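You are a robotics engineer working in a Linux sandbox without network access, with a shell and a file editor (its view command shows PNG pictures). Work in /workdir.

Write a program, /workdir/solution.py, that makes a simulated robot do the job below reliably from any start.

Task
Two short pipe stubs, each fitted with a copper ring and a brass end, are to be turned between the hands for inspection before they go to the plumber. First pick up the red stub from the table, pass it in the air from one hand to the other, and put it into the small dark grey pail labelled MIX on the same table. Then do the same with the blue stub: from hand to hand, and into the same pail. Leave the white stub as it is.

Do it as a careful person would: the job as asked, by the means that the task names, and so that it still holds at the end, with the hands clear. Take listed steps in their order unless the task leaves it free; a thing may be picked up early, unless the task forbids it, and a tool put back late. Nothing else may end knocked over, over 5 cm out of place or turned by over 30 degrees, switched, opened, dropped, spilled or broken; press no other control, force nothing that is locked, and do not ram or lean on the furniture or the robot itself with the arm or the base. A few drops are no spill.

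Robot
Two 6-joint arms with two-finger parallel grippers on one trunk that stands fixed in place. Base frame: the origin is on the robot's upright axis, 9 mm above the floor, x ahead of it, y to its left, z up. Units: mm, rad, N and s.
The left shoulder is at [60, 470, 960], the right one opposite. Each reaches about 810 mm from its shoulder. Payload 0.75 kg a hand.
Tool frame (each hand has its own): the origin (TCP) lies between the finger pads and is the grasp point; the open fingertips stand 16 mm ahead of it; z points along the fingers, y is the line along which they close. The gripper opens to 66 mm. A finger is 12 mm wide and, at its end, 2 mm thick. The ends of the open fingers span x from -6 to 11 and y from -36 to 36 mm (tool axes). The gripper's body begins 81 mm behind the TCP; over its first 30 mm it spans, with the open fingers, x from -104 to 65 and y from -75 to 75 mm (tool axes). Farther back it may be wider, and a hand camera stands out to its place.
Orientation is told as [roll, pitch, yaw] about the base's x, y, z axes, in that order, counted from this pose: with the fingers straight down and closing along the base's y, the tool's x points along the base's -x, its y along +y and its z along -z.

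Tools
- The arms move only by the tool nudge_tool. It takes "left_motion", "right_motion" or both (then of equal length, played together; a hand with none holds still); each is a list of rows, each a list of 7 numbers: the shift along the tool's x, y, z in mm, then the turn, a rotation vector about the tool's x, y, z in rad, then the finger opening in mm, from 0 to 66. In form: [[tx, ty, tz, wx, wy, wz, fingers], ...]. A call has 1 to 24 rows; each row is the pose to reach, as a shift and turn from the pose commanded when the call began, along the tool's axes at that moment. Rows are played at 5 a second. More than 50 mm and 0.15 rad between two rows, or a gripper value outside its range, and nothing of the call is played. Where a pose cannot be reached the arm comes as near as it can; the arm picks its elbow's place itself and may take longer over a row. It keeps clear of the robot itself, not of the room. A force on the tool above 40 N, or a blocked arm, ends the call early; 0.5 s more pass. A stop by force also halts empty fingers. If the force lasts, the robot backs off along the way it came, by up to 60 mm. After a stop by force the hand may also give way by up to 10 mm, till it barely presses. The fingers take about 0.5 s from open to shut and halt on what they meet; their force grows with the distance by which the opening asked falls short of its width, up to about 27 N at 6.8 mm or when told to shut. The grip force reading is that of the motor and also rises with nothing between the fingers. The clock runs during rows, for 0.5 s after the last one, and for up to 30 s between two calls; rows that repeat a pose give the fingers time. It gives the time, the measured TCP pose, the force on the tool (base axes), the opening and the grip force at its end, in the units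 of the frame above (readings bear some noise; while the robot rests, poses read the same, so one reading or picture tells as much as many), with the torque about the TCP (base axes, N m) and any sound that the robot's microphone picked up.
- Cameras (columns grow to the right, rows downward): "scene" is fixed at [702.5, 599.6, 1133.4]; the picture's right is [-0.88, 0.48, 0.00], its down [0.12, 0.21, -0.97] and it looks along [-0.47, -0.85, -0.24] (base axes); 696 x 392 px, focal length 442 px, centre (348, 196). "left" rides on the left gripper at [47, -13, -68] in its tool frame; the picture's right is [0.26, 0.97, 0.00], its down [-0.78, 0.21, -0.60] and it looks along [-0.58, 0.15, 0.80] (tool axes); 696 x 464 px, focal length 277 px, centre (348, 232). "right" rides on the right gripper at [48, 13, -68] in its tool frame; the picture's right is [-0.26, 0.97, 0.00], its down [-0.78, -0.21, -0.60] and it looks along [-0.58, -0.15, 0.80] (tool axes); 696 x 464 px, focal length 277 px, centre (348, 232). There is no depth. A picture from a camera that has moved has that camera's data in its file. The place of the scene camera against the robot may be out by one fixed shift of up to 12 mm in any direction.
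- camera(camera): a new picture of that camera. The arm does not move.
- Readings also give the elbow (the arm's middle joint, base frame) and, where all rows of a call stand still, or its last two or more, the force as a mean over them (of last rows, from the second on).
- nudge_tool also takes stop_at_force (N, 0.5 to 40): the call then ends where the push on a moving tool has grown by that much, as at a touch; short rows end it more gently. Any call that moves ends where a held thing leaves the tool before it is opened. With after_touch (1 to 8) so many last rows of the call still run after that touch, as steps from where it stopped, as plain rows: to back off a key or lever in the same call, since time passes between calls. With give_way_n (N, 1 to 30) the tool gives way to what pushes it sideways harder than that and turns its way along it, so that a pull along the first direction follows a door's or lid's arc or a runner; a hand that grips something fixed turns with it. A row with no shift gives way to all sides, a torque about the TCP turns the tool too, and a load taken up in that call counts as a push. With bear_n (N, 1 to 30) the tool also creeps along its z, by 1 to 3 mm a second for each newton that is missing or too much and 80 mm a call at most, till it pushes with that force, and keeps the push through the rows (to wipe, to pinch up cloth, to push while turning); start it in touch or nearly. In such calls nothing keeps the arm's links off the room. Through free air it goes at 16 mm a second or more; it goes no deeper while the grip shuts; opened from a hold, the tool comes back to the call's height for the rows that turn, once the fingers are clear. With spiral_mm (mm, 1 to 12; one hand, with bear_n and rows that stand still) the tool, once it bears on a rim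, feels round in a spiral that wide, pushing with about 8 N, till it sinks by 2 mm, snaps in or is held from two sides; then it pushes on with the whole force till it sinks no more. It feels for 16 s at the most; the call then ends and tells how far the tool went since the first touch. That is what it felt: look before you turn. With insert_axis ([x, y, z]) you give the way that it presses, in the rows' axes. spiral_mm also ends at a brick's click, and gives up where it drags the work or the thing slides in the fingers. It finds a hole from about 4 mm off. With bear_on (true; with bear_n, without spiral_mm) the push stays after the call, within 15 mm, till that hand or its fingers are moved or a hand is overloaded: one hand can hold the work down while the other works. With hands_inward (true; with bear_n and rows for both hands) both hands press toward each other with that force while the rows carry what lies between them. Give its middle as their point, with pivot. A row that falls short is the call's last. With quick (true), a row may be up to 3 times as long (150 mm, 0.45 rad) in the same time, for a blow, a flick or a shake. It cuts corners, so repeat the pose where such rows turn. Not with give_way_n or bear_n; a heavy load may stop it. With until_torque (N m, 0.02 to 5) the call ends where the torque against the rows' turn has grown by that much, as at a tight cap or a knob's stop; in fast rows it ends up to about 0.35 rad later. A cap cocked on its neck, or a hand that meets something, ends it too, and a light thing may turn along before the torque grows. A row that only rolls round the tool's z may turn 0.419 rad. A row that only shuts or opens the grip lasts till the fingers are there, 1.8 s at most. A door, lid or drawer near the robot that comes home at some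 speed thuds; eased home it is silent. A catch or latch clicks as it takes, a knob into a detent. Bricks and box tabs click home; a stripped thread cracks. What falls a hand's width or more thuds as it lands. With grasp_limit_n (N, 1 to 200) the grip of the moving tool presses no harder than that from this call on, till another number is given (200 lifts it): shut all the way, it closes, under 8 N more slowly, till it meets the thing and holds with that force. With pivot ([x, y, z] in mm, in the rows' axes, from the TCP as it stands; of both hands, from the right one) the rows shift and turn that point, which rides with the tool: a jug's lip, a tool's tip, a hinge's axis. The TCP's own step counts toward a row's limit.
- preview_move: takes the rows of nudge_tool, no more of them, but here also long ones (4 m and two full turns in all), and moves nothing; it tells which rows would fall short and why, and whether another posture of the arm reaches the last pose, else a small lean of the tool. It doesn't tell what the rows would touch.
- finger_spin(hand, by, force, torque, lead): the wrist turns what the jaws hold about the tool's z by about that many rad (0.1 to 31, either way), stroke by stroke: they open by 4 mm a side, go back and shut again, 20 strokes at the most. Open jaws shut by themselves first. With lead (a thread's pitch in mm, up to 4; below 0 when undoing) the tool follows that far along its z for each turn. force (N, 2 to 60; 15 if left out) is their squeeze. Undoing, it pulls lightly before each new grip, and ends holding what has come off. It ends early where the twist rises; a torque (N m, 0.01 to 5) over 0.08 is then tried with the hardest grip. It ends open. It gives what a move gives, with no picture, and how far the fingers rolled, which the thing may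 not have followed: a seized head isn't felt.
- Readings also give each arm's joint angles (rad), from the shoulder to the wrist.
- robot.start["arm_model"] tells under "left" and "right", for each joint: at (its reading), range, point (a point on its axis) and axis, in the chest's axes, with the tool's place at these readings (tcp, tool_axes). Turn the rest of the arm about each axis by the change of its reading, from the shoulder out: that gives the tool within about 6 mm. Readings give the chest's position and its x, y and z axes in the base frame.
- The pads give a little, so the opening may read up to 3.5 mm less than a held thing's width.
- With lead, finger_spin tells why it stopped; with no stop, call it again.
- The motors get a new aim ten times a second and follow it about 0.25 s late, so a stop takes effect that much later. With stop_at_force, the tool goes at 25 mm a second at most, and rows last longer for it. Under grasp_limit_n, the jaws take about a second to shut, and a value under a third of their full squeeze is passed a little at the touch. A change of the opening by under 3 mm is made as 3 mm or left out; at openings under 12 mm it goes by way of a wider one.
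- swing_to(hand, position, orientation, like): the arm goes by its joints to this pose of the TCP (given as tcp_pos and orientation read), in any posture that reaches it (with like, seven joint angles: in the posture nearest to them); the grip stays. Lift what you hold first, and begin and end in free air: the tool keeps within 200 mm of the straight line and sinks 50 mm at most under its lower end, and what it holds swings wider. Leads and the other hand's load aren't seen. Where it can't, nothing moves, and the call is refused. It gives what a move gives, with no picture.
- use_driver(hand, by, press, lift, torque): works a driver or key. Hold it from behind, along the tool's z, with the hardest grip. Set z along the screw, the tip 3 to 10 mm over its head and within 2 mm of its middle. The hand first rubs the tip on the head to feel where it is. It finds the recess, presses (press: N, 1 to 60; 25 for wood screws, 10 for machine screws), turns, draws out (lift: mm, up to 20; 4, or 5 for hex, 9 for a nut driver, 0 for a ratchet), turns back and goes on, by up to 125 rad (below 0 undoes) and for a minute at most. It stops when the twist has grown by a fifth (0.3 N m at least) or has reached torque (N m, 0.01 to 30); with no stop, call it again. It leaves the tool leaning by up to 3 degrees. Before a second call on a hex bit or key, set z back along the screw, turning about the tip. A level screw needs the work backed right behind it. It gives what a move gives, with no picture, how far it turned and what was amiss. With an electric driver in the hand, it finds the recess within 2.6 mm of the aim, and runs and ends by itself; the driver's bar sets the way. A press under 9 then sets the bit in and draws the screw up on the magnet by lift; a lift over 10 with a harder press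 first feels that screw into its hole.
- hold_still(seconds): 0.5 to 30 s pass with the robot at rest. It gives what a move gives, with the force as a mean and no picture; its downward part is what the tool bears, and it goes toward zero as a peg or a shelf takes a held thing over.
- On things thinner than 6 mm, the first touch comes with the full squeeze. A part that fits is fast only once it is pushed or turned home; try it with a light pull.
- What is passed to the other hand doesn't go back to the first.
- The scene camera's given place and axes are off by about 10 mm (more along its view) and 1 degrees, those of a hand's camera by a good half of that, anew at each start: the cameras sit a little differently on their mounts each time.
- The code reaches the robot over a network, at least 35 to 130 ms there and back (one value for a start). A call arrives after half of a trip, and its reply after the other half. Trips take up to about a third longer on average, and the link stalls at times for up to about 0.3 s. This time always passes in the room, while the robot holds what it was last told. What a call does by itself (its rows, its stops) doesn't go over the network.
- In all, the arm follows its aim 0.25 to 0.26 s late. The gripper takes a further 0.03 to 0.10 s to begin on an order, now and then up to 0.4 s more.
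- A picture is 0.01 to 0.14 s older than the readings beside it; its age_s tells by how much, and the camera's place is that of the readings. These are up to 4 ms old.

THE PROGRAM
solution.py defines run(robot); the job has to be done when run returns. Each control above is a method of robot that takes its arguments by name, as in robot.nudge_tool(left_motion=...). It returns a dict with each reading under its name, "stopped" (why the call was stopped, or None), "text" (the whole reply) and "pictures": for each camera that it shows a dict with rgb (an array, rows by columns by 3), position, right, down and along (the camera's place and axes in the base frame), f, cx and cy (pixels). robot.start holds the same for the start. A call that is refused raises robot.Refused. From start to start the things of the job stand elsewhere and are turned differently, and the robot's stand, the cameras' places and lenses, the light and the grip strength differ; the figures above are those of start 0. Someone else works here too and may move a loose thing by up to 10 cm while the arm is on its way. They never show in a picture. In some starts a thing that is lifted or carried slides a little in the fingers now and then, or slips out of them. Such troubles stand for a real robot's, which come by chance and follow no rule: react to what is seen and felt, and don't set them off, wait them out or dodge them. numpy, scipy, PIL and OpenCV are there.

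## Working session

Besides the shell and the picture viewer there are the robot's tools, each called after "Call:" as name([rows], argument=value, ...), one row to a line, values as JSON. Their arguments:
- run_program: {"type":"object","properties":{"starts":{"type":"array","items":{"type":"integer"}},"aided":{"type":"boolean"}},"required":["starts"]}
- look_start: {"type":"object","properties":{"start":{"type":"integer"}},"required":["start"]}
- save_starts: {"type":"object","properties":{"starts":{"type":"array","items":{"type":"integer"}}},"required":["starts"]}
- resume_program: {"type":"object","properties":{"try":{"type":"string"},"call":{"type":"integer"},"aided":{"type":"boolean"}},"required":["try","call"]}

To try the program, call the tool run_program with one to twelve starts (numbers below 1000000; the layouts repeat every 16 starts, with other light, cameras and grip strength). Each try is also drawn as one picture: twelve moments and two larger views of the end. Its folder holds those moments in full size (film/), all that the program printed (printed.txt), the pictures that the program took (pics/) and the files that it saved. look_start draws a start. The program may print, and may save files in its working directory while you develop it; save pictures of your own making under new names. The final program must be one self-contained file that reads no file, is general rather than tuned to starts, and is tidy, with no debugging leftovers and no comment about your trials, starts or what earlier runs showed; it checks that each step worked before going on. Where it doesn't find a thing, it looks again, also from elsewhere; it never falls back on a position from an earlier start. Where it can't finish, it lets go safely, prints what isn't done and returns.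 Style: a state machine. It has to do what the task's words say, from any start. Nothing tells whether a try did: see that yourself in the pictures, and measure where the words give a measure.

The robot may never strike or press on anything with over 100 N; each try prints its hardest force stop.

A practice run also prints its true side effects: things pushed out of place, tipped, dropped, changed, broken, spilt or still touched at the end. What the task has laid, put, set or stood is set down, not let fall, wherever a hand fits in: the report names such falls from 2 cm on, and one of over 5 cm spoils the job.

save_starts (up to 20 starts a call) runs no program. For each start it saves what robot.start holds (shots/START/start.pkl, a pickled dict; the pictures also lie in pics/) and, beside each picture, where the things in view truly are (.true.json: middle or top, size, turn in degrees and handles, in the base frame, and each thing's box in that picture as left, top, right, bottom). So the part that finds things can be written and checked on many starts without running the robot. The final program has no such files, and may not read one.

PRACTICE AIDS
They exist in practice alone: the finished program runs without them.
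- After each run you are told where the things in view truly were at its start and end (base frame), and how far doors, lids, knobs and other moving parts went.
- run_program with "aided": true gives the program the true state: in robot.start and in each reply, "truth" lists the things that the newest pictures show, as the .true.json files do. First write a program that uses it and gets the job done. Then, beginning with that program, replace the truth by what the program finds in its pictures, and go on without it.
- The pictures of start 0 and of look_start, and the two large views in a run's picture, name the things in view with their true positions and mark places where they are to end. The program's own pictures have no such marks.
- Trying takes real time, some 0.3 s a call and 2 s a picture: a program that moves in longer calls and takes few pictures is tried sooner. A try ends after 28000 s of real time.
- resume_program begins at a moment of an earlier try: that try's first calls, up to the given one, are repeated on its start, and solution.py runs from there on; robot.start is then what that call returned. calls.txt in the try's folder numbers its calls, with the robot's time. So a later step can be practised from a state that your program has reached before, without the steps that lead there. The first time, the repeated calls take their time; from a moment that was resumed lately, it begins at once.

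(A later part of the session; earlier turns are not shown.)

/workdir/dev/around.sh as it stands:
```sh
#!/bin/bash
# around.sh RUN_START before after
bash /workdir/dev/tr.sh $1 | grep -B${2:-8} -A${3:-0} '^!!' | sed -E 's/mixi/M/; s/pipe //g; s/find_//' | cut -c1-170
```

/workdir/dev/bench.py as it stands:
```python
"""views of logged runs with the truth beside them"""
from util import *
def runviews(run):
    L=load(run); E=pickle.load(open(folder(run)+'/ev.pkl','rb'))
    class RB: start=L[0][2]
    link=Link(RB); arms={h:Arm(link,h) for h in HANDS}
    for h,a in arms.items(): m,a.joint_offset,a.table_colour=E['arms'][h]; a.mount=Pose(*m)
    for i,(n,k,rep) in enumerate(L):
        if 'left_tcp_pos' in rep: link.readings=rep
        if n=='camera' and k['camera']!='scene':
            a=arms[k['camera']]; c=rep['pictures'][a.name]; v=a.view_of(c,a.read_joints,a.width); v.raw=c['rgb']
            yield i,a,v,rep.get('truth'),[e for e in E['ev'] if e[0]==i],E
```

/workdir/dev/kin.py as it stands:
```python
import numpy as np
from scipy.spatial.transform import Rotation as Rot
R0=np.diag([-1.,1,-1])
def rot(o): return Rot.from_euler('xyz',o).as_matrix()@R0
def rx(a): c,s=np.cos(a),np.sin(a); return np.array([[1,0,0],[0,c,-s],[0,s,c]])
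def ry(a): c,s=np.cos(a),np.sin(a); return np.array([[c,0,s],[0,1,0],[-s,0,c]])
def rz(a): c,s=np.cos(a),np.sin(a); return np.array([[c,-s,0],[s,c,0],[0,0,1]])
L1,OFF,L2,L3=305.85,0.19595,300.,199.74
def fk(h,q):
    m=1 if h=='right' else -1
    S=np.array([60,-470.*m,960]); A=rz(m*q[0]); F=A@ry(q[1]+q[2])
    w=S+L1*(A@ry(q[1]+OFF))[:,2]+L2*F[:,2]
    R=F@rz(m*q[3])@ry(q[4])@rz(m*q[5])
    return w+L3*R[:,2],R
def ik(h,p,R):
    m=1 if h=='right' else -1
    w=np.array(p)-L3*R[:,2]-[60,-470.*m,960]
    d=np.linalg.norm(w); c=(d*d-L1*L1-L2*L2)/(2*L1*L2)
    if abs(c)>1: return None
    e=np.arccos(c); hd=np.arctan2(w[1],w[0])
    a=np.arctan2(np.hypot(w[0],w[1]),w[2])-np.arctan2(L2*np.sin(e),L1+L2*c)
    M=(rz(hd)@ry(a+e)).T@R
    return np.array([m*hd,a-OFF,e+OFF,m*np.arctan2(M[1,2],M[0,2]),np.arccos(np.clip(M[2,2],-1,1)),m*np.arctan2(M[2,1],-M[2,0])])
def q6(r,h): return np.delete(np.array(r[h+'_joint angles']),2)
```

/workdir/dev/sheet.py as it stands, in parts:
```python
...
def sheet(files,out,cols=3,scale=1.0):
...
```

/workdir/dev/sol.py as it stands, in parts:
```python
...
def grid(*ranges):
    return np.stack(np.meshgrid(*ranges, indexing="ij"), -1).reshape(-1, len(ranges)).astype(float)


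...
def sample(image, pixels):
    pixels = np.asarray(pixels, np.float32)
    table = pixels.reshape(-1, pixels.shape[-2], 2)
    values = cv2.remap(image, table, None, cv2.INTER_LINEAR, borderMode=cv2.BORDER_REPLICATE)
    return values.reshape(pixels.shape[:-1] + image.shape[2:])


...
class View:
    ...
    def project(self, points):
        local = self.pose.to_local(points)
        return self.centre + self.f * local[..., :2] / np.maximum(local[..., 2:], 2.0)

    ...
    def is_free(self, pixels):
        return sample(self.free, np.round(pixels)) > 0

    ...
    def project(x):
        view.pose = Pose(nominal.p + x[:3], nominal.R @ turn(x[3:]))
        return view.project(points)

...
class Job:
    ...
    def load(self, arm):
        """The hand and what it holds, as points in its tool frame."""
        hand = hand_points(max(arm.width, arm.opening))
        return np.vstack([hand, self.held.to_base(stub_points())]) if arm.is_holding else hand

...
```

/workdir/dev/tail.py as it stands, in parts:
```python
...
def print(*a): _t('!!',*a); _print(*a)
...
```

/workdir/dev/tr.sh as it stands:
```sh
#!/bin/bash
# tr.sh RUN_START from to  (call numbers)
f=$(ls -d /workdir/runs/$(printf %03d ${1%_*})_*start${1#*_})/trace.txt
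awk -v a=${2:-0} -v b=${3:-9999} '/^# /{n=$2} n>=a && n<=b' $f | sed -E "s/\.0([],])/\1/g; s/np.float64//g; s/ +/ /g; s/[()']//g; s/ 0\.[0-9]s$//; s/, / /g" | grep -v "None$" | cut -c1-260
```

```bash
cd /workdir/dev; cat ../runs/011_start0/printed.txt | head -40; bash around.sh 11_0 10 3 | head -90
```

```text
inject D
SET_DOWN: the red stub isn't in the right hand
inject B
TAKE: the blue stub isn't where it should be handed over
LOCATE: the blue stub isn't to be seen
LOCATE: the blue stub isn't to be seen
LOCATE: the blue stub isn't to be seen
LOCATE: the blue stub isn't to be seen
LOCATE: the blue stub isn't to be seen
LOCATE: the blue stub isn't to be seen
LOCATE: the blue stub isn't to be seen
LOCATE: the blue stub isn't to be seen
LOCATE: the blue stub isn't to be seen
Not done: the blue stub hasn't been passed on and put into the pail.
# 58 left 11 t 99.1 F [8.1 -7.1 5.5] w 65.9 15.6 
# 59 cam right [[377 42 943] 121 42 M [487 -67 814] -86 0 [359 59 761] -87 2 [387 -90 761] -87 2]
 held_stub [371.7 42.5 948.2] ax [ 41.8 -74.6 51.8] m0.95 d0.4 pad [86.4 -0.6 0. ] -> [86.3 -0.5 -0.4] pitch 68 -> 69
 plan_placing right 0.2 [27. 9. 4.] [ 0. -0. 100.] [ 80.5 78.7 104.5 -20.7 99.5 65.1]
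# 60 right 15 t 103.1 F [-16.8 -18.2 -5.5] w 65.9 15.6 
# 61 cam right [[508 -59 949] 60 85 M [487 -67 814] -86 0 [359 59 761] -87 2 [387 -90 761] -87 2]
 held_stub [500.8 -59. 952.3] ax [-10.2 -10.6 98.9] m0.90 d0.5 pad [86.3 -0.5 -0.4] -> [87.5 -0.5 -0.2] pitch 69 -> 69
 pail [486.4 -65.3 874.6] m1.00 d1.7
# 62 cam left [[508 -59 949] 60 85 M [487 -67 814] -86 0 [359 59 761] -87 2 [387 -90 761] -87 2]
 pail [479.6 -66.9 878.5] m0.95 d1.5
!! inject D
# 63 right 2 t 104.8 F [-16.1 -19.3 -5] w 65.9 39.8 [heard: thud]
# 64 right 2 t 106.0 F [-6.6 -8.2 -1.4] w 65.9 0.0 
== SET_DOWN
# 65 right 3 t 107.2 F [-18.3 -19.2 -7.3] w 65.9 0.0 
 slide_to [ 500.  -68.4 1007.2] err [0.1 0.2 0. ] [-0.2 0.1 0.1]
# 66 right 7 t 109.2 F [-2.6 -1.7 3.2] w 65.9 0.0 
 slide_to [503.8 -64.7 958.1] err [1.2 0.1 0.1] [-0.1 -0.2 -0.1]
# 67 cam left [[520 -36 812] -113 90 M [487 -66 814] -86 0 [359 59 761] -87 2 [387 -90 761] -87 2]
 pail [479.8 -66.3 878.7] m0.99 d1.4
!! SET_DOWN: the red stub isnt in the right hand
== RECOVER
# 68 right 2 t 110.6 F [0.5 2 5.1] w 65.9 30.0 
# 69 right 9 t 113.0 F [1.2 -0.3 -8.7] w 65.9 30.0 
--
== PRESENT
# 90 cam left [[520 -36 812] -113 90 M [487 -66 814] -86 0 [359 60 903] -87 1 [387 -90 761] -87 2]
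 held_stub [352.3 63.7 905.8] ax [-4. 99.8 5.7] m0.85 d0.3 pad [-1. 0. -2.1] -> [-1.4 -0.6 1.2] pitch 15 -> 19
# 91 cam right [[520 -36 812] -113 90 M [487 -66 814] -86 0 [359 60 903] -87 1 [387 -90 761] -87 2]
 pail [479. -65.6 878.5] m0.97 d1.1
 plan_handover [358.1 60.6 927. ] [ 25.  -43.3 86.6] [ 58.4 66.5 132.3 100.2 149.9 -146.9] [ 88.6 43.  126.1 38.8 91.8 31.3]
# 92 left 24 t 146.5 F [-15.2 10.5 -0.6] w 21.1 65.9 
# 93 left 9 t 148.9 F [-15.9 9.2 0.8] w 21.1 65.9 
# 94 cam left [[520 -36 812] -113 90 M [487 -66 814] -86 0 [378 41 963] 114 72 [387 -90 761] -87 2]
 held_stub [370.1 40.8 969.2] ax [ 20.6 -48.4 85. ] m0.82 d0.2 pad [-1.4 -0.6 1.2] -> [-1.1 -0.6 -1.7] pitch 19 -> 15
!! inject B
# 95 left 2 t 150.4 F [-13.2 7.5 1.7] w 40.2 65.9 [heard: thud thud]
# 96 left 2 t 151.6 F [-15.8 9.3 1.5] w 0.0 65.9 
== TAKE
# 97 right 11 t 154.4 F [-12.3 -13.5 -6.1] w 0.0 65.9 
# 98 cam right [[520 -36 812] -113 90 M [487 -66 814] -86 0 [167 -379 2] 161 1 [387 -90 761] -87 2]
!! TAKE: the blue stub isnt where it should be handed over
== RECOVER
# 99 right 2 t 155.9 F [-9.2 -10.9 -2.7] w 0.0 44.1 
# 100 right 9 t 158.3 F [0.2 1.4 -9.3] w 0.0 44.1 
--
 lying_stub white [380.1 -89.3 760.1] ax [-6.1 99.8 -3.1] m0.93 d3.2
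# 127 right 11 t 206.4 F [-13 -17.7 -5.9] w 65.9 65.9 
# 128 cam right [[520 -36 812] -113 90 M [487 -66 814] -86 0 [167 -379 2] 161 1 [387 -90 761] -87 2]
 lying_stub white [382. -93.4 758.9] ax [-6.3 99.5 -7.1] m0.78 d2.3
# 129 right 7 t 208.8 F [16.9 17.9 5.3] w 65.9 65.9 
# 130 cam right [[520 -36 812] -113 90 M [487 -66 814] -86 0 [167 -379 2] 161 1 [387 -90 761] -87 2]
 lying_stub white [380.9 -91.5 763. ] ax [-3.5 99.9 -0.9] m0.69 d2.0
# 131 right 11 t 211.9 F [-9.5 -25.9 -11.4] w 65.9 65.9 
# 132 cam right [[520 -36 812] -113 90 M [487 -66 814] -86 0 [167 -379 2] 161 1 [387 -90 761] -87 2]
 lying_stub white [387.7 -94.6 749.4] ax [-4.4 99.6 -7.4] m0.89 d2.9
!! LOCATE: the blue stub isnt to be seen
== RECOVER
== LOCATE
# 133 right 21 t 216.9 F [6.6 12.5 9.9] w 65.9 65.9 
--
 lying_stub white [380.8 -88.9 760.6] ax [-7.1 99.7 2.2] m0.94 d2.7
# 157 right 11 t 258.7 F [-13.8 -19.3 -5] w 65.9 65.9 
# 158 cam right [[520 -36 812] -113 90 M [487 -66 814] -86 0 [167 -379 2] 161 1 [387 -90 761] -87 2]
 lying_stub white [381. -93.5 757.2] ax [-6.6 99.5 -7.7] m0.77 d2.3
# 159 right 7 t 261.2 F [8.1 8.2 -2.2] w 65.9 65.9 
# 160 cam right [[520 -36 812] -113 90 M [487 -66 814] -86 0 [167 -379 2] 161 1 [387 -90 761] -87 2]
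 lying_stub white [379.3 -91.2 760.1] ax [-5.8 99.8 -4. ] m0.73 d2.0
# 161 right 11 t 264.4 F [-8.8 -25.8 -11] w 65.9 65.9 
# 162 cam right [[520 -36 812] -113 90 M [487 -66 814] -86 0 [167 -379 2] 161 1 [387 -90 761] -87 2]
 lying_stub white [387.5 -95.6 748.8] ax [-4.1 99.5 -8.7] m0.91 d2.9
!! LOCATE: the blue stub isnt to be seen
== RECOVER
== LOCATE
# 163 right 21 t 269.5 F [6.8 11.4 9.3] w 65.9 65.9 
--
 lying_stub white [379.8 -89.1 761.8] ax [-7.3 99.7 2.9] m0.90 d2.6
# 187 right 11 t 311.8 F [-13.4 -19.8 -5] w 65.9 65.9 
# 188 cam right [[520 -36 812] -113 90 M [487 -66 814] -86 0 [167 -379 2] 161 1 [387 -90 761] -87 2]
 lying_stub white [381.5 -93.6 758. ] ax [-6.7 99.5 -7.1] m0.76 d2.2
# 189 right 7 t 314.1 F [16.5 17.2 4.1] w 65.9 65.9 
# 190 cam right [[520 -36 812] -113 90 M [487 -66 814] -86 0 [167 -379 2] 161 1 [387 -90 761] -87 2]
 lying_stub white [379. -91.8 760.7] ax [-4.6 99.9 -3. ] m0.78 d2.1
# 191 right 11 t 317.2 F [-8.9 -24.6 -10.3] w 65.9 65.9 
# 192 cam right [[520 -36 812] -113 90 M [487 -66 814] -86 0 [167 -379 2] 161 1 [387 -90 761] -87 2]
 lying_stub white [387.2 -95.2 749.2] ax [-4.3 99.5 -8.7] m0.91 d2.8
!! LOCATE: the blue stub isnt to be seen
== RECOVER
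== LOCATE
# 193 right 21 t 322.3 F [6 11.4 10.3] w 65.9 65.9 
```

```bash
cd /workdir/dev; cat tail.py; ls ../runs/011_start0 ../runs/011_start0/film; cat ev.py
```

```text
# ======== practice logging only
import pickle as _pickle, time as _time, os as _os, traceback as _tb
np.set_printoptions(precision=1, suppress=True, linewidth=200)
_trace = []
def _t(*a): _trace.append(' '.join(str(x) for x in a))
class _Proxy:
    def __init__(s, r): s.r=r; s.start=r.start; s.Refused=r.Refused; s.log=[('start',{},r.start)]; s.job=None; s.ev=[]
    def __getattr__(s, n):
        def f(**k):
            rep=getattr(s.r,n)(**k); s.log.append((n,k,rep)); i=len(s.log)-1
            if n=='camera':
                _t('#',i,'cam',k['camera'],[(t['name'][:4],t['centre'],t.get('yaw'),t.get('tilt')) for t in rep.get('truth',[]) if 'stub' in t['name'] or 'pail' in t['name']])
            else:
                h='left' if 'left_motion' in k else 'right'
                _t('#',i,h,len(k.get(h+'_motion',[])),'t',rep['time_s'],'F',rep[h+'_ft_force'],'w',rep['left_width'],rep['right_width'],rep['stopped'] or '', rep['text'][:200] if ('reach' in rep['text'] or 'clear' in rep['text']) else '', [l for l in rep['text'].split('\n') if 'sound' in l or 'thud' in l or 'heard' in l] or '')
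            return rep
        return f
def _wrap(owner, name, show):
    fn = owner[name] if isinstance(owner, dict) else getattr(owner, name)
    def g(*a, **k):
        t=_time.process_time(); r=fn(*a, **k)
        try: _t('  ',name,show(r,*a,**k),'(%.1fs)'%(_time.process_time()-t))
        except Exception as e: _t('  ',name,'?',e)
        return r
    if isinstance(owner, dict): owner[name]=g
    else: setattr(owner,name,g)
_P=[None]
def _ev(kind,view,pose,extra=None):
    _P[0].ev.append((view.index,kind,tuple(view.pose),pose and tuple(pose),extra))
def _sg(r): return r and '%s ax %s m%.2f d%.1f'%(r.pose.to_base([45.5,0,0]),r.pose.R[:,0]*100,r.merit,r.doubt)
def _s1(r,view,colour,*a):
    if hasattr(view,'index'): _ev(colour,view,r and r.pose)
    return colour,_sg(r)
def _s2(r,view,colour,tool,held,d):
    _ev(colour,view,r and r.pose,(tuple(tool),tuple(held),d)); n=r and tool.inverse()@r.pose
    return _sg(r), r and 'pad %s -> %s pitch %.0f -> %.0f'%(held.to_local(PAD),n.to_local(PAD),np.degrees(np.arctan2(-held.R[2,0],-held.R[0,0])),np.degrees(np.arctan2(-n.R[2,0],-n.R[0,0])))
def _s3(r,view,*a):
    if hasattr(view,'index'): _ev('pail',view,r and r.pose,a)
    return r and '%s m%.2f d%.1f'%(r.pose.to_base([0,0,125]),r.merit,r.doubt)
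_G=globals()
_wrap(_G,'find_lying_stub',_s1); _wrap(_G,'find_standing_stub',_s1); _wrap(_G,'find_held_stub',_s2); _wrap(_G,'find_pail',_s3)
_wrap(_G,'find_stub_in_pail',lambda r,v,c,*a:(_ev(c,v,r),r and (r.p,r.R[:,0]*100))[1])
_wrap(_G,'fit_camera_mount',lambda r,*a:(r[0].p,round(r[1],2)))
_wrap(_G,'calibrate',lambda r,arms,obs:(len(obs),round(r[0],1),[np.degrees(a.joint_offset) for a in arms],{k:v.to_base([0 if k=='pail' else 45.5,0,0]) for k,v in r[1].items()}))
_wrap(_G,'plan_pick',lambda c,arm,*a:c.plan and (arm.name,round(float(c.cost),1),c.plan.way.along,round(np.degrees(c.plan.way.pitch)),'flip'*c.plan.way.flipped,c.plan.tool.to_base(FINGERTIP),c.plan.opening))
_wrap(_G,'plan_handover',lambda r,g,t,tab,held,*a:r and ((r[0]@held).p,(r[0]@held).R[:,0]*100,g.joints_for(r[0])*100,t.joints_for(r[0]@held@r[1])*100))
_wrap(_G,'plan_placing',lambda r,arm,tab,held,*a:r.plan and (arm.name,round(float(r.cost),1),r.plan.down.to_base(free_end(held))-tab.pail.p,r.plan.down.R@held.R[:,0]*100,arm.joints_for(r.plan.down)*100))
_wrap(Arm,'slide_to',lambda r,arm,goal,*a,**k:(goal.p,'err',arm.pose.p-goal.p,np.degrees(turn_vector(goal.R.T@arm.pose.R))))
_observe=observe
def observe(*a):
    n=len(_trace); r=_observe(*a); del _trace[n:]; return r
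_look=Arm.look
def _look2(s):
    v=_look(s); v.index=len(_P[0].log)-1; return v
Arm.look=_look2
def _enter(name):
    fn=getattr(Job,name)
    def g(s): _t('==',name.upper()); return fn(s)
    setattr(Job,name,g)
for _s in State:
    if _s is not State.END: _enter(_s.name.lower())
_print=print
def print(*a): _t('!!',*a); _print(*a)
def run(robot):
    del _trace[:]
    p=_P[0]=_Proxy(robot); job=Job(p)
    try: job.run()
    except Exception: _t(_tb.format_exc()); raise
    finally:
        open('trace.txt','w').write('\n'.join(_trace).replace('array','')+'\n')
        _pickle.dump(p.log,open('log.pkl','wb'))
        _pickle.dump(dict(ev=p.ev,level=job.table.level,arms={a.name:(tuple(a.mount),a.joint_offset,a.table_colour) for a in job.arms}),open('ev.pkl','wb'))
../runs/011_start0:
calls.txt
ev.pkl
film
film.png
log.pkl
pics
printed.txt
solution.py
trace.txt

../runs/011_start0/film:
00_0s.png
01_28s.png
02_66s.png
03_96s.png
04_123s.png
05_158s.png
06_217s.png
07_274s.png
08_344s.png
09_428s.png
10_539s.png
11_640s.png
"""python3 ev.py cols scale RUN_START:idx,idx ... -> pics/a.png with the fits drawn"""
from util import *
out=[]
for arg in sys.argv[3:]:
  run,idx=arg.split(':')
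  L=load(run); E=pickle.load(open(folder(run)+'/ev.pkl','rb'))
  for i in map(int,idx.split(',')):
    c=pic(L,i); a=np.array(c['rgb']).copy()
    for j,kind,vp,pose,ex in E['ev']:
        if j==i and pose:
            v=View(c,Pose(*vp)); pose=Pose(*pose)
            if kind=='pail': dots(a,v.project(pose.to_base(pail_outline(v,pose)[0])),(255,0,255))
            else: draw(a,v,pose)
    cv2.putText(a,f'{run}:{i}',(5,25),0,.8,(255,255,0),2); out.append(a)
sheet(out,'/workdir/pics/a.png',int(sys.argv[1]),float(sys.argv[2]))
```

```bash
cd /workdir/dev; python3 ev.py 2 1 11_0:94,90
```

```text
(no output)
```

View /workdir/pics/a.png

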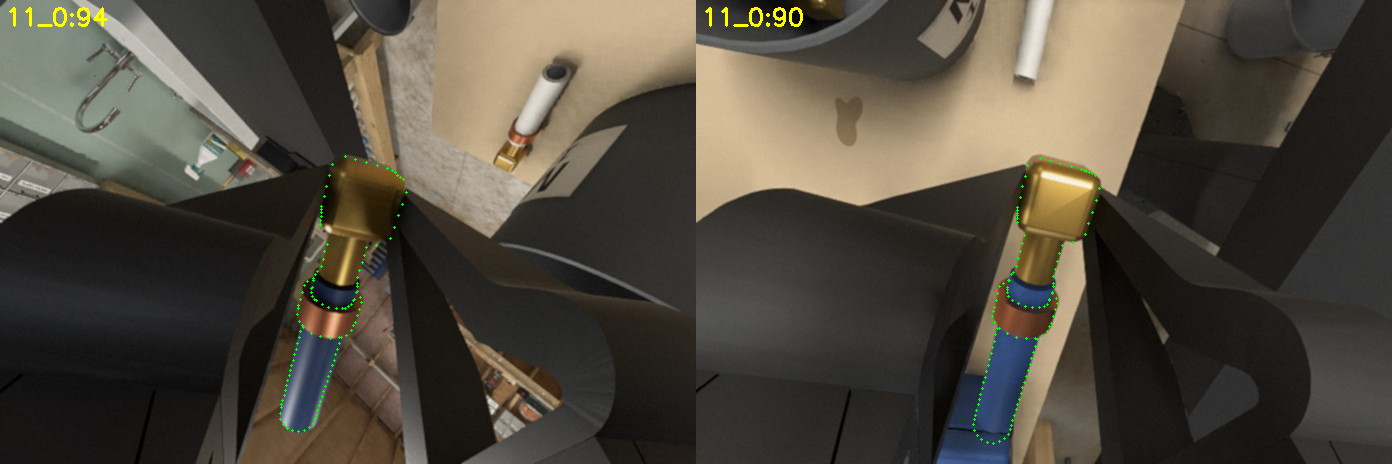

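View /workdir/runs/011_start0/film/05_158s.png

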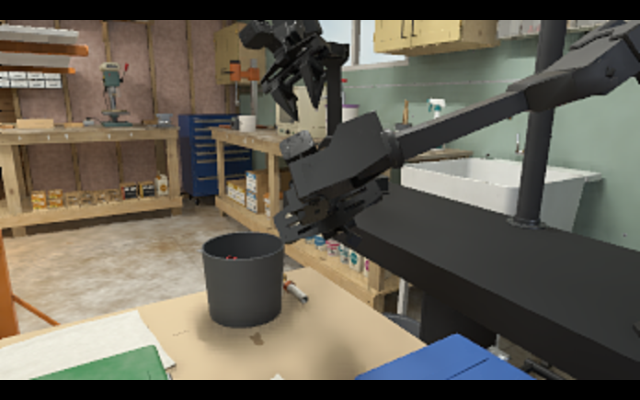

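```bash
cd /workdir/dev; cat lay.py | head -30; cat world.py; cat t9.py; python3 - <<'E'
import json,glob
for s in range(16):
    f=glob.glob(f'/workdir/shots/{s}/pics/*scene*.true.json')
    if not f: print(s,'none'); continue
    d=json.load(open(f[0]))
    if s==0: print(json.dumps(d)[:1800])
E
```

```text
import json,pickle,numpy as np
for s in range(16):
    T={}
    for c in ('scene','left','right'):
        th=json.load(open(f'/workdir/shots/{s}/pics/000_{c}.true.json'))['things']
        for t in th:
            p=t.get('centre') or t.get('top')
            T[(t['name'],tuple(np.round(p)))]=t
    r=pickle.load(open(f'/workdir/shots/{s}/start.pkl','rb'))
    print(s,[(k[0][:4],*map(int,k[1]),t.get('yaw')) for k,t in T.items() if 'stub' in k[0] or 'pail' in k[0] or 'pipe' in k[0] or 'buck' in k[0]], np.round(r['left_tcp_pos']),np.round(r['right_tcp_pos']))
print(json.load(open(f'/workdir/shots/0/pics/000_scene.true.json')))
from util import *
class RB: pass
def world(s):
    r=pickle.load(open(f'/workdir/shots/{s}/start.pkl','rb')); rb=RB(); rb.start=r
    link=Link(rb); arms=[Arm(link,h) for h in HANDS]
    th=json.load(open(f'/workdir/shots/{s}/pics/000_scene.true.json'))['things']
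    if sum('stub' in t['name'] for t in th)<3: th=json.load(open(f'/workdir/shots/{s}/pics/000_left.true.json'))['things']
    pail=[t for t in th if 'pail' in t['name']][0]; lev=pail['foot_top_z'][0]
    T=Table(lev); T.pail=Pose(np.array([*pail['centre'][:2],lev]),np.eye(3))
    for n,t in zip(('red','blue','white'),[t for t in th if 'stub' in t['name']]):
        y=np.radians(t['yaw'])+np.pi
        T.stubs[n]=resting_pose(n,t['centre'][0]-45.5*np.cos(y),t['centre'][1]-45.5*np.sin(y),y,lev)
    T.map_clutter([v[2] for v in shot(s)])
    return arms,T
from world import *
np.set_printoptions(precision=2)
def setq(a,q): a.link.readings=dict(a.link.readings); a.link.readings[a.name+'_joint angles']=np.insert(q,2,0)
if __name__=='__main__':
  for s in map(int,sys.argv[1:]):
    (L,R),T=world(s); print(s)
    for c,off in (('red',True),('blue',False)):
        t0=time.time(); pc,g=plan_pick(L,T,c,ways_to_pass_on()); st=T.stubs.pop(c); t1=time.time()
        tc,eg=plan_taking(R,T,off); t2=time.time()
        held=g.tool.inverse(); a,b=plan_handover(L,R,T,held,eg); t3=time.time()
        print('  G %.1f'%pc,g.way.along,round(np.degrees(g.way.pitch)),'F'*g.way.flipped,'H',((a@held).to_base([47.5,0,0])-[0,0,T.level]).round(),(a@held).R[:,0].round(1),L.joints_for(a)[2:].round(1),R.joints_for(a@held@b)[2:].round(1),'%.1f %.1f %.1fs'%(t1-t0,t2-t1,t3-t2))
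        held=b.inverse(); cost,p=plan_placing(R,T,held,off)
        fr=axes_along((R.shoulder - T.pail.p) * [1, 1, 0], UP); st=p.down@held
        path=np.vstack([between(p.above,p.down,t).to_base(np.vstack([held.to_base(stub_points()),hand_points(30)])) for t in np.linspace(0,1,20)])
        print('  P %.1f'%cost,round(np.degrees(np.arcsin(-eg.R[0,2]))),(st.to_base([-11,0,0])-T.pail.p).round(),(st.R[:,0]@fr)[:2],'gaps hand %.0f stub %.0f path %.0f other %.0f'%(T.pail_gap(p.down.to_base(hand_points(30)),True),T.pail_gap(st.to_base(stub_points()),True),T.pail_gap(path,True),T.stubs_gap(path)),R.joints_for(p.down)[2:].round(1),R.joints_for(p.above)[2].round(2))
        T.stubs[c]=Pose(st.to_base([-11,0,0])+11*UP,UPRIGHT)
{"time_s": 0.0, "things": [{"name": "pipe stub with ring", "centre": [443.0, 114.0, 761.0], "size": [113.0, 22.0, 22.0], "yaw": -115.0, "tilt": 2, "foot_top_z": [749.0, 774.0], "box": [332, 330, 350, 392]}, {"name": "mixing pail", "centre": [487.0, -67.0, 814.0], "size": [144.0, 140.0, 125.0], "yaw": -86.0, "tilt": 0, "foot_top_z": [751.0, 876.0], "box": [219, 230, 310, 336]}, {"name": "pipe stub with ring", "centre": [359.0, 59.0, 761.0], "size": [113.0, 22.0, 22.0], "yaw": -87.0, "tilt": 2, "foot_top_z": [749.0, 774.0], "box": [348, 303, 399, 348]}, {"name": "socket case right catch", "centre": [301.0, 314.0, 808.0], "handles": [[296.0, 314.0, 823.0]], "moves": "turns", "axis": [0.06, -1.0, 0.0], "pivot": [302.0, 314.0, 777.0], "now": 0.0, "shut_open": [0.0, 80.0], "box": [528, 355, 556, 372]}, {"name": "pipe stub with ring", "centre": [387.0, -90.0, 761.0], "size": [113.0, 22.0, 22.0], "yaw": -87.0, "tilt": 2, "foot_top_z": [749.0, 774.0], "box": [308, 276, 336, 309]}, {"name": "socket case lid", "centre": [388.0, 397.0, 824.0], "handles": [[275.0, 391.0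, 824.0]], "moves": "turns", "axis": [-0.06, 1.0, 0.0], "pivot": [477.0, 402.0, 812.0], "now": -0.0, "shut_open": [0.0, 100.0], "box": [385, 342, 617, 392]}, {"name": "socket case", "centre": [389.0, 397.0, 781.0], "size": [260.0, 170.0, 60.0], "yaw": -87.0, "tilt": 0, "foot_top_z": [751.0, 811.0]}, {"name": "socket case left catch", "centre": [292.0, 470.0, 808.0], "handles": [[287.0, 470.0, 823.0]], "moves": "turns", "axis": [0.06, -1.0, 0.0], "pivot": [293.0, 470.0, 777.0], "now": 0.0, "shut_open": [0.0, 80.0]}]}
```

```bash
cd /workdir/dev; cat maps.py; cat util.py; cat mc.py
```

```text
from bench import *
out=[]
for arg in sys.argv[1:]:
    run,idx=arg.split(':')
    for i,a,v,T,ev,E in runviews(run):
        if i==int(idx):
            e=[e for e in ev if e[1]!='pail' and e[4]][0]
            f=find_held_stub(v,e[1],Pose(*e[4][0]),Pose(*e[4][1]),e[4][2]); pose=f.pose if f else Pose(*e[4][0])@Pose(*e[4][1])
            m=(material_maps(v,e[1])[...,[3,1,2]]*255).astype(np.uint8).copy(); m[v.free==0]//=3; r=v.raw.copy(); draw(r,v,pose); draw(m,v,pose,(255,255,255))
            c=v.project(pose.to_base([45,0,0])).astype(int); x=np.clip(c[0]-90,0,516); y=np.clip(c[1]-130,0,204)
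            out.append(np.vstack([r[y:y+260,x:x+180],m[y:y+260,x:x+180]]))
cv2.imwrite('/workdir/pics/a.png',cv2.resize(np.hstack(out)[...,::-1],None,fx=1.5,fy=1.5))
import sys,json,time; sys.path.insert(0,'/workdir/dev')
from lg import *; import sol; from sol import *
from kin import rot
np.set_printoptions(precision=1,suppress=True,linewidth=200)
def tool(r,h): return Pose(np.array(r[h+'_tcp_pos']),rot(r[h+'_orientation']))
def campose(c): return Pose(np.array(c['position']),Rotation.from_matrix(np.c_[c['right'],c['down'],c['along']]).as_matrix())
def dots(a,px,col=(0,255,0),r=1):
    for u in px.reshape(-1,2):
        if np.abs(u).max()<5000: cv2.circle(a,tuple(np.round(u).astype(int).tolist()),r,col,-1)
def draw(a,v,pose,col=(0,255,0)): dots(a,v.project(pose.to_base(stub_edges(v,pose)[0])),col,1)
def views(L,truth=None):
    """all hand views of a log: (index, hand, view, reading, truth)"""
    r=L[0][2]; M={}; TC={}; out=[]
    for h in HANDS:
        c=r['pictures'][h]; M[h]=fit_camera_mount([c],r[h+'_width'],tool(r,h).inverse()@campose(c))[0]
    for i,(n,k,rep) in enumerate(L):
        if 'left_tcp_pos' in rep: r=rep
        for h,c in rep['pictures'].items():
            if h=='scene': continue
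            v=View(c,tool(r,h)@M[h]); v.hide_fingers(tool(r,h),r[h+'_width']); v.raw=c['rgb']; v.mount=M[h]
            if h not in TC: TC[h]=table_chroma(v,760)
            v.chroma-=TC[h]; out.append((i,h,v,r,rep.get('truth',truth)))
    return out
def shot(s):
    r=pickle.load(open(f'/workdir/shots/{s}/start.pkl','rb'))
    return views([('start',{},r)],json.load(open(f'/workdir/shots/{s}/pics/000_left.true.json'))['things'])
from t9 import *
import copy
rng=np.random.default_rng(int(sys.argv[1])); W={}
for it in range(int(sys.argv[2])):
    s=int(rng.integers(16)) if it>=int(sys.argv[3]) else (7,8,10,15,4,11)[it]
    if s not in W: W[s]=world(s)
    (L,R),T=W[s]; T=copy.deepcopy(T)
    what=rng.choice(['pail','pail','red','blue','white']); d=np.zeros(3)
    while it>=int(sys.argv[3]):
        a=rng.uniform(0,7); d=rng.uniform(45,100)*np.array([np.cos(a),np.sin(a),0]); T2=copy.deepcopy(T)
        if what=='pail': T2.pail=T.pail.shifted(d)
        else: T2.stubs[what]=T.stubs[what].shifted(d)
        P={c:v.to_base(stub_points()) for c,v in T2.stubs.items()}
        if all(T2.pail_gap(p)>12 and T2.stubs_gap(p,but=c)>3 and p[:,0].min()>215 and T2.clutter_gap(p)>3 for c,p in P.items()): T=T2; break
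    j=Job.__new__(Job); j.giver,j.taker=j.arms=[L,R]; j.table=T; j.waiting=['red','blue']; out=[]; t0=time.time(); worst=0
    try:
      while j.waiting:
        for a in j.arms: setq(a,WATCHING_POSTURE)
        j.begin_stub(); j.choose(); G,K,g=j.giver,j.taker,j.grip; st=T.stubs[j.colour]
        ac=approach_cost(T,j.colour,st@g.tool,g); out.append('%s %d/%d%s c%.0f'%(G.name[0],g.way.along,np.degrees(g.way.pitch).round(),'F'*g.way.flipped,ac))
        assert plan_route(G,T,hand_points(66),(st@g.tool).advanced(-g.approach),K),'route1'
        held=g.tool.inverse(); load=np.vstack([hand_points(22),held.to_base(stub_points())]); setq(G,G.joints_for(st@g.tool)); top=plan_rise(G,T,load); assert top,'rise'
        G.line_to(top,11); setq(G,G.joints_for(top)); del T.stubs[j.colour]
        tc,eg=plan_taking(K,T,j.more_to_come); h=plan_handover(G,K,T,held,eg); assert h,'handover'
        assert plan_route(G,T,load,h.giving,K),'route2'; setq(G,G.joints_for(h.giving))
        tp=h.giving@held@h.taking; assert plan_route(K,T,hand_points(66),tp.advanced(-70),G),'route3'; setq(K,K.joints_for(tp.advanced(-70))); K.line_to(tp,11); setq(K,K.joints_for(tp))
        G.line_to(h.giving.advanced(-70),11); setq(G,G.joints_for(h.giving.advanced(-70))); assert plan_route(G,T,hand_points(66),G.pose_at(WATCHING_POSTURE),K),'route4'; setq(G,WATCHING_POSTURE)
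        held=h.taking.inverse(); c,p=plan_placing(K,T,held,j.more_to_come); assert p,'placing'; load=np.vstack([hand_points(30),held.to_base(stub_points())])
        assert plan_route(K,T,load,p.above,G),'route5'; setq(K,K.joints_for(p.above)); K.line_to(p.down,11)
        st=p.down@held; path=np.vstack([between(p.above,p.down,t).to_base(load) for t in np.linspace(0,1,20)])
        out.append('P%.0f fall %.0f lean %.0f gaps %.0f %.0f'%(c,st.to_base(stub_points())[:,2].min()-T.level-5,np.degrees(angle_between(st.R[:,0],UP)),T.pail_gap(path,True),T.stubs_gap(path))); worst=max(worst,c,ac*1.5)
        T.stubs[j.waiting.pop(0)]=Pose(st.to_base([-11,0,0])*[1,1,0]+(T.level+16)*UP,UPRIGHT)
    except (Trouble,AssertionError) as e: out.append('FAIL '+str(e)[:30]); worst=99
    if worst>10 or it<int(sys.argv[3]): print(s,what,d[:2].round(),T.pail.p[:2].round(),*out,'%.0fs'%(time.time()-t0),sep=' | ',flush=True)
```

```bash
cd /workdir/dev; cat bench.py | head -30; cat > top.py <<'E'
from bench import *
out=[]
for run in sys.argv[1:]:
    acc=[];
    xs,ys=np.arange(800,100,-2.),np.arange(450,-400,-2.)
    for i,a,v,T,ev,E in runviews(run):
        if i>26: break
        cells=grid(xs,ys,[E['level']]); px=v.project(cells); ok=v.is_free(px)
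        c=sample(np.array(v.raw).astype(np.float32),px); c[~ok]=np.nan; acc.append(c)
    m=np.nan_to_num(np.nanmedian(acc,axis=0)).reshape(len(xs),len(ys),3).astype(np.uint8).copy()
    for x in range(200,800,100): cv2.line(m,(0,(800-x)//2),(8,(800-x)//2),(255,0,0))
    cv2.circle(m,(225,(800-390)//2),3,(255,0,0),-1)
    cv2.putText(m,run,(5,20),0,.6,(255,255,0),2); out.append(m)
sheet(out,'/workdir/pics/a.png',4,1.0)
E
python3 top.py 7_1 7_8 7_10 7_13 10_7 10_9 10_11 10_12 10_14 10_15 11_0 11_3 11_5 11_6 9_2 2>&1 | grep -v Warn | tail -5
```

```text
"""views of logged runs with the truth beside them"""
from util import *
def runviews(run):
    L=load(run); E=pickle.load(open(folder(run)+'/ev.pkl','rb'))
    class RB: start=L[0][2]
    link=Link(RB); arms={h:Arm(link,h) for h in HANDS}
    for h,a in arms.items(): m,a.joint_offset,a.table_colour=E['arms'][h]; a.mount=Pose(*m)
    for i,(n,k,rep) in enumerate(L):
        if 'left_tcp_pos' in rep: link.readings=rep
        if n=='camera' and k['camera']!='scene':
            a=arms[k['camera']]; c=rep['pictures'][a.name]; v=a.view_of(c,a.read_joints,a.width); v.raw=c['rgb']
            yield i,a,v,rep.get('truth'),[e for e in E['ev'] if e[0]==i],E
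           ~~~~~~^^^^^^^^^^^^^^^^^^^^^^^^^^^^^
  File "/workdir/dev/sol.py", line 140, in sample
    values = cv2.remap(image, table, None, cv2.INTER_LINEAR, borderMode=cv2.BORDER_REPLICATE)
cv2.error: OpenCV(4.12.0) /io/opencv/modules/imgproc/src/imgwarp.cpp:1713: error: (-215:Assertion failed) dst.cols < SHRT_MAX && dst.rows < SHRT_MAX && src.cols < SHRT_MAX && src.rows < SHRT_MAX in function 'remap'
```

View /workdir/pics/a.png

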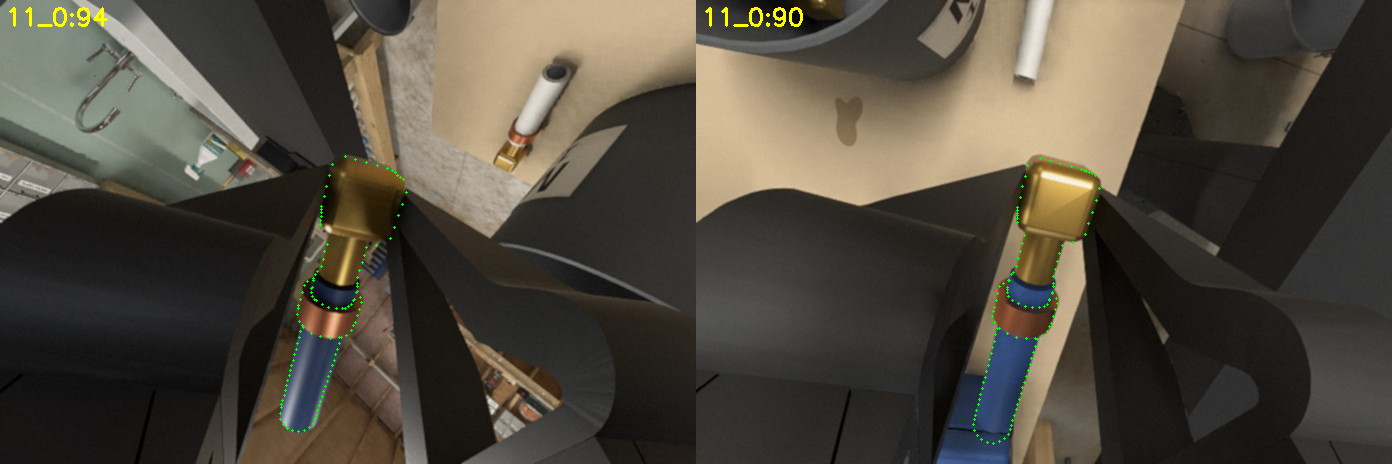

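```bash
cd /workdir/dev; sed -i 's/-2\.)/-5.)/g; s#//2#//5#g; s/(225,/(90,/; s/,4,1.0)/,5,1.9)/; s/0,\.6,(255,255,0),2/0,.4,(255,255,0),1/' top.py; python3 top.py 7_1 7_8 7_10 7_13 10_7 10_9 10_11 10_12 10_14 10_15 11_0 11_3 11_5 11_6 9_2 2>&1 | grep -v Warn | tail -5
```

```text
    L=load(run); E=pickle.load(open(folder(run)+'/ev.pkl','rb'))
  File "/workdir/dev/lg.py", line 6, in load
    def load(run): return pickle.load(open(folder(run)+'/log.pkl','rb'))
                                      ~~~~^^^^^^^^^^^^^^^^^^^^^^^^^^^^^
FileNotFoundError: [Errno 2] No such file or directory: '/workdir/runs/009_start2/log.pkl'
```

View /workdir/pics/a.png

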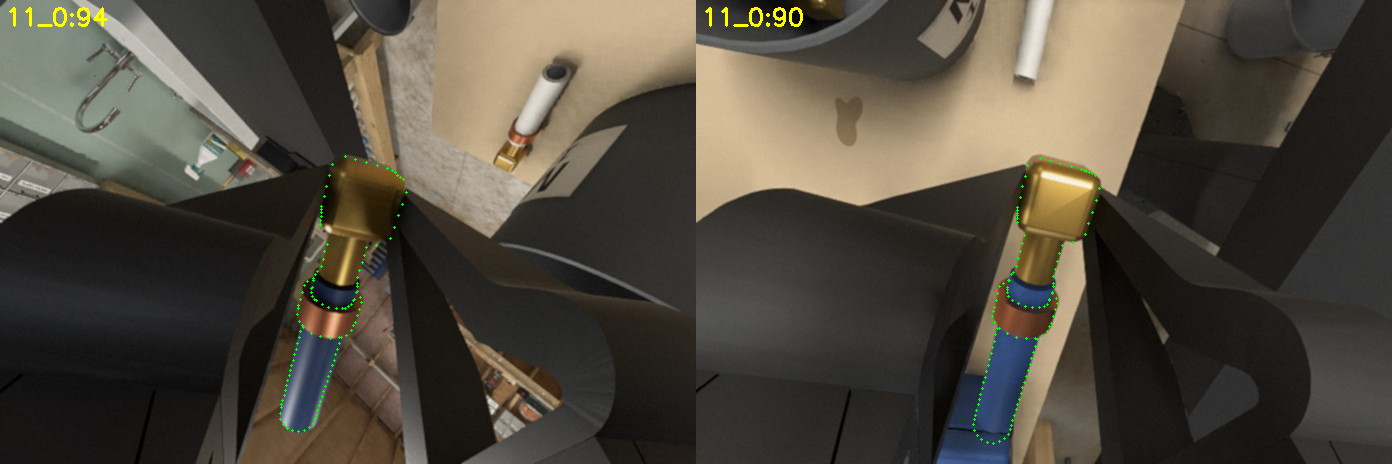

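```bash
cd /workdir/dev; python3 top.py 7_1 7_8 7_10 7_13 10_7 10_9 10_11 10_12 10_14 10_15 11_0 11_3 11_5 11_6 2>&1 | grep -v Warn | tail -5; ls -la ../pics/a.png
```

```text
  m=np.nan_to_num(np.nanmedian(acc,axis=0)).reshape(len(xs),len(ys),3).astype(np.uint8).copy()
-rw-r--r-- 1 agent agent 1721594 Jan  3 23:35 ../pics/a.png
```

View /workdir/pics/a.png

```text
read_image /workdir/pics/a.png failed: ret.returncode=1, ret.stderr=b'convert: the picture is 6610x2643 pixels; each side may be at most 4096\n'
```

```bash
cd /workdir/dev; cat sheet.py lg.py | head -40; python3 -c "
import cv2; a=cv2.imread('/workdir/pics/a.png'); cv2.imwrite('/workdir/pics/a.png',cv2.resize(a,(1700,840),interpolation=cv2.INTER_AREA))"
```

```text
import sys
from PIL import Image, ImageDraw
def sheet(files,out,cols=3,scale=1.0):
    W,H=int(696*scale),int(464*scale)
    rows=(len(files)+cols-1)//cols
    im=Image.new('RGB',(W*cols,H*rows))
    for i,f in enumerate(files):
        a=Image.open(f) if isinstance(f,str) else Image.fromarray(f)
        a=a.convert('RGB').resize((int(a.width*scale),int(a.height*scale)),Image.LANCZOS)
        if isinstance(f,str): ImageDraw.Draw(a).text((3,3),f.split('/')[-1],fill=(255,255,0))
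        im.paste(a,(W*(i%cols),H*(i//cols)))
    im.save(out)
if __name__=='__main__':
    sheet(sys.argv[4:],sys.argv[1],int(sys.argv[2]),float(sys.argv[3]))
import pickle,sys,glob
sys.path.insert(0,'/workdir/dev')
from sheet import sheet
def folder(run):
    a,b=str(run).split('_'); return glob.glob(f'/workdir/runs/{int(a):03d}_*start{b}')[0]
def load(run): return pickle.load(open(folder(run)+'/log.pkl','rb'))
def pic(L,i): return list(L[i][2]['pictures'].values())[0]
if __name__=='__main__':
    L=load(sys.argv[1])
    sheet([pic(L,int(i))['rgb'] for i in sys.argv[4:]],'/workdir/pics/a.png',int(sys.argv[2]),float(sys.argv[3]))
```

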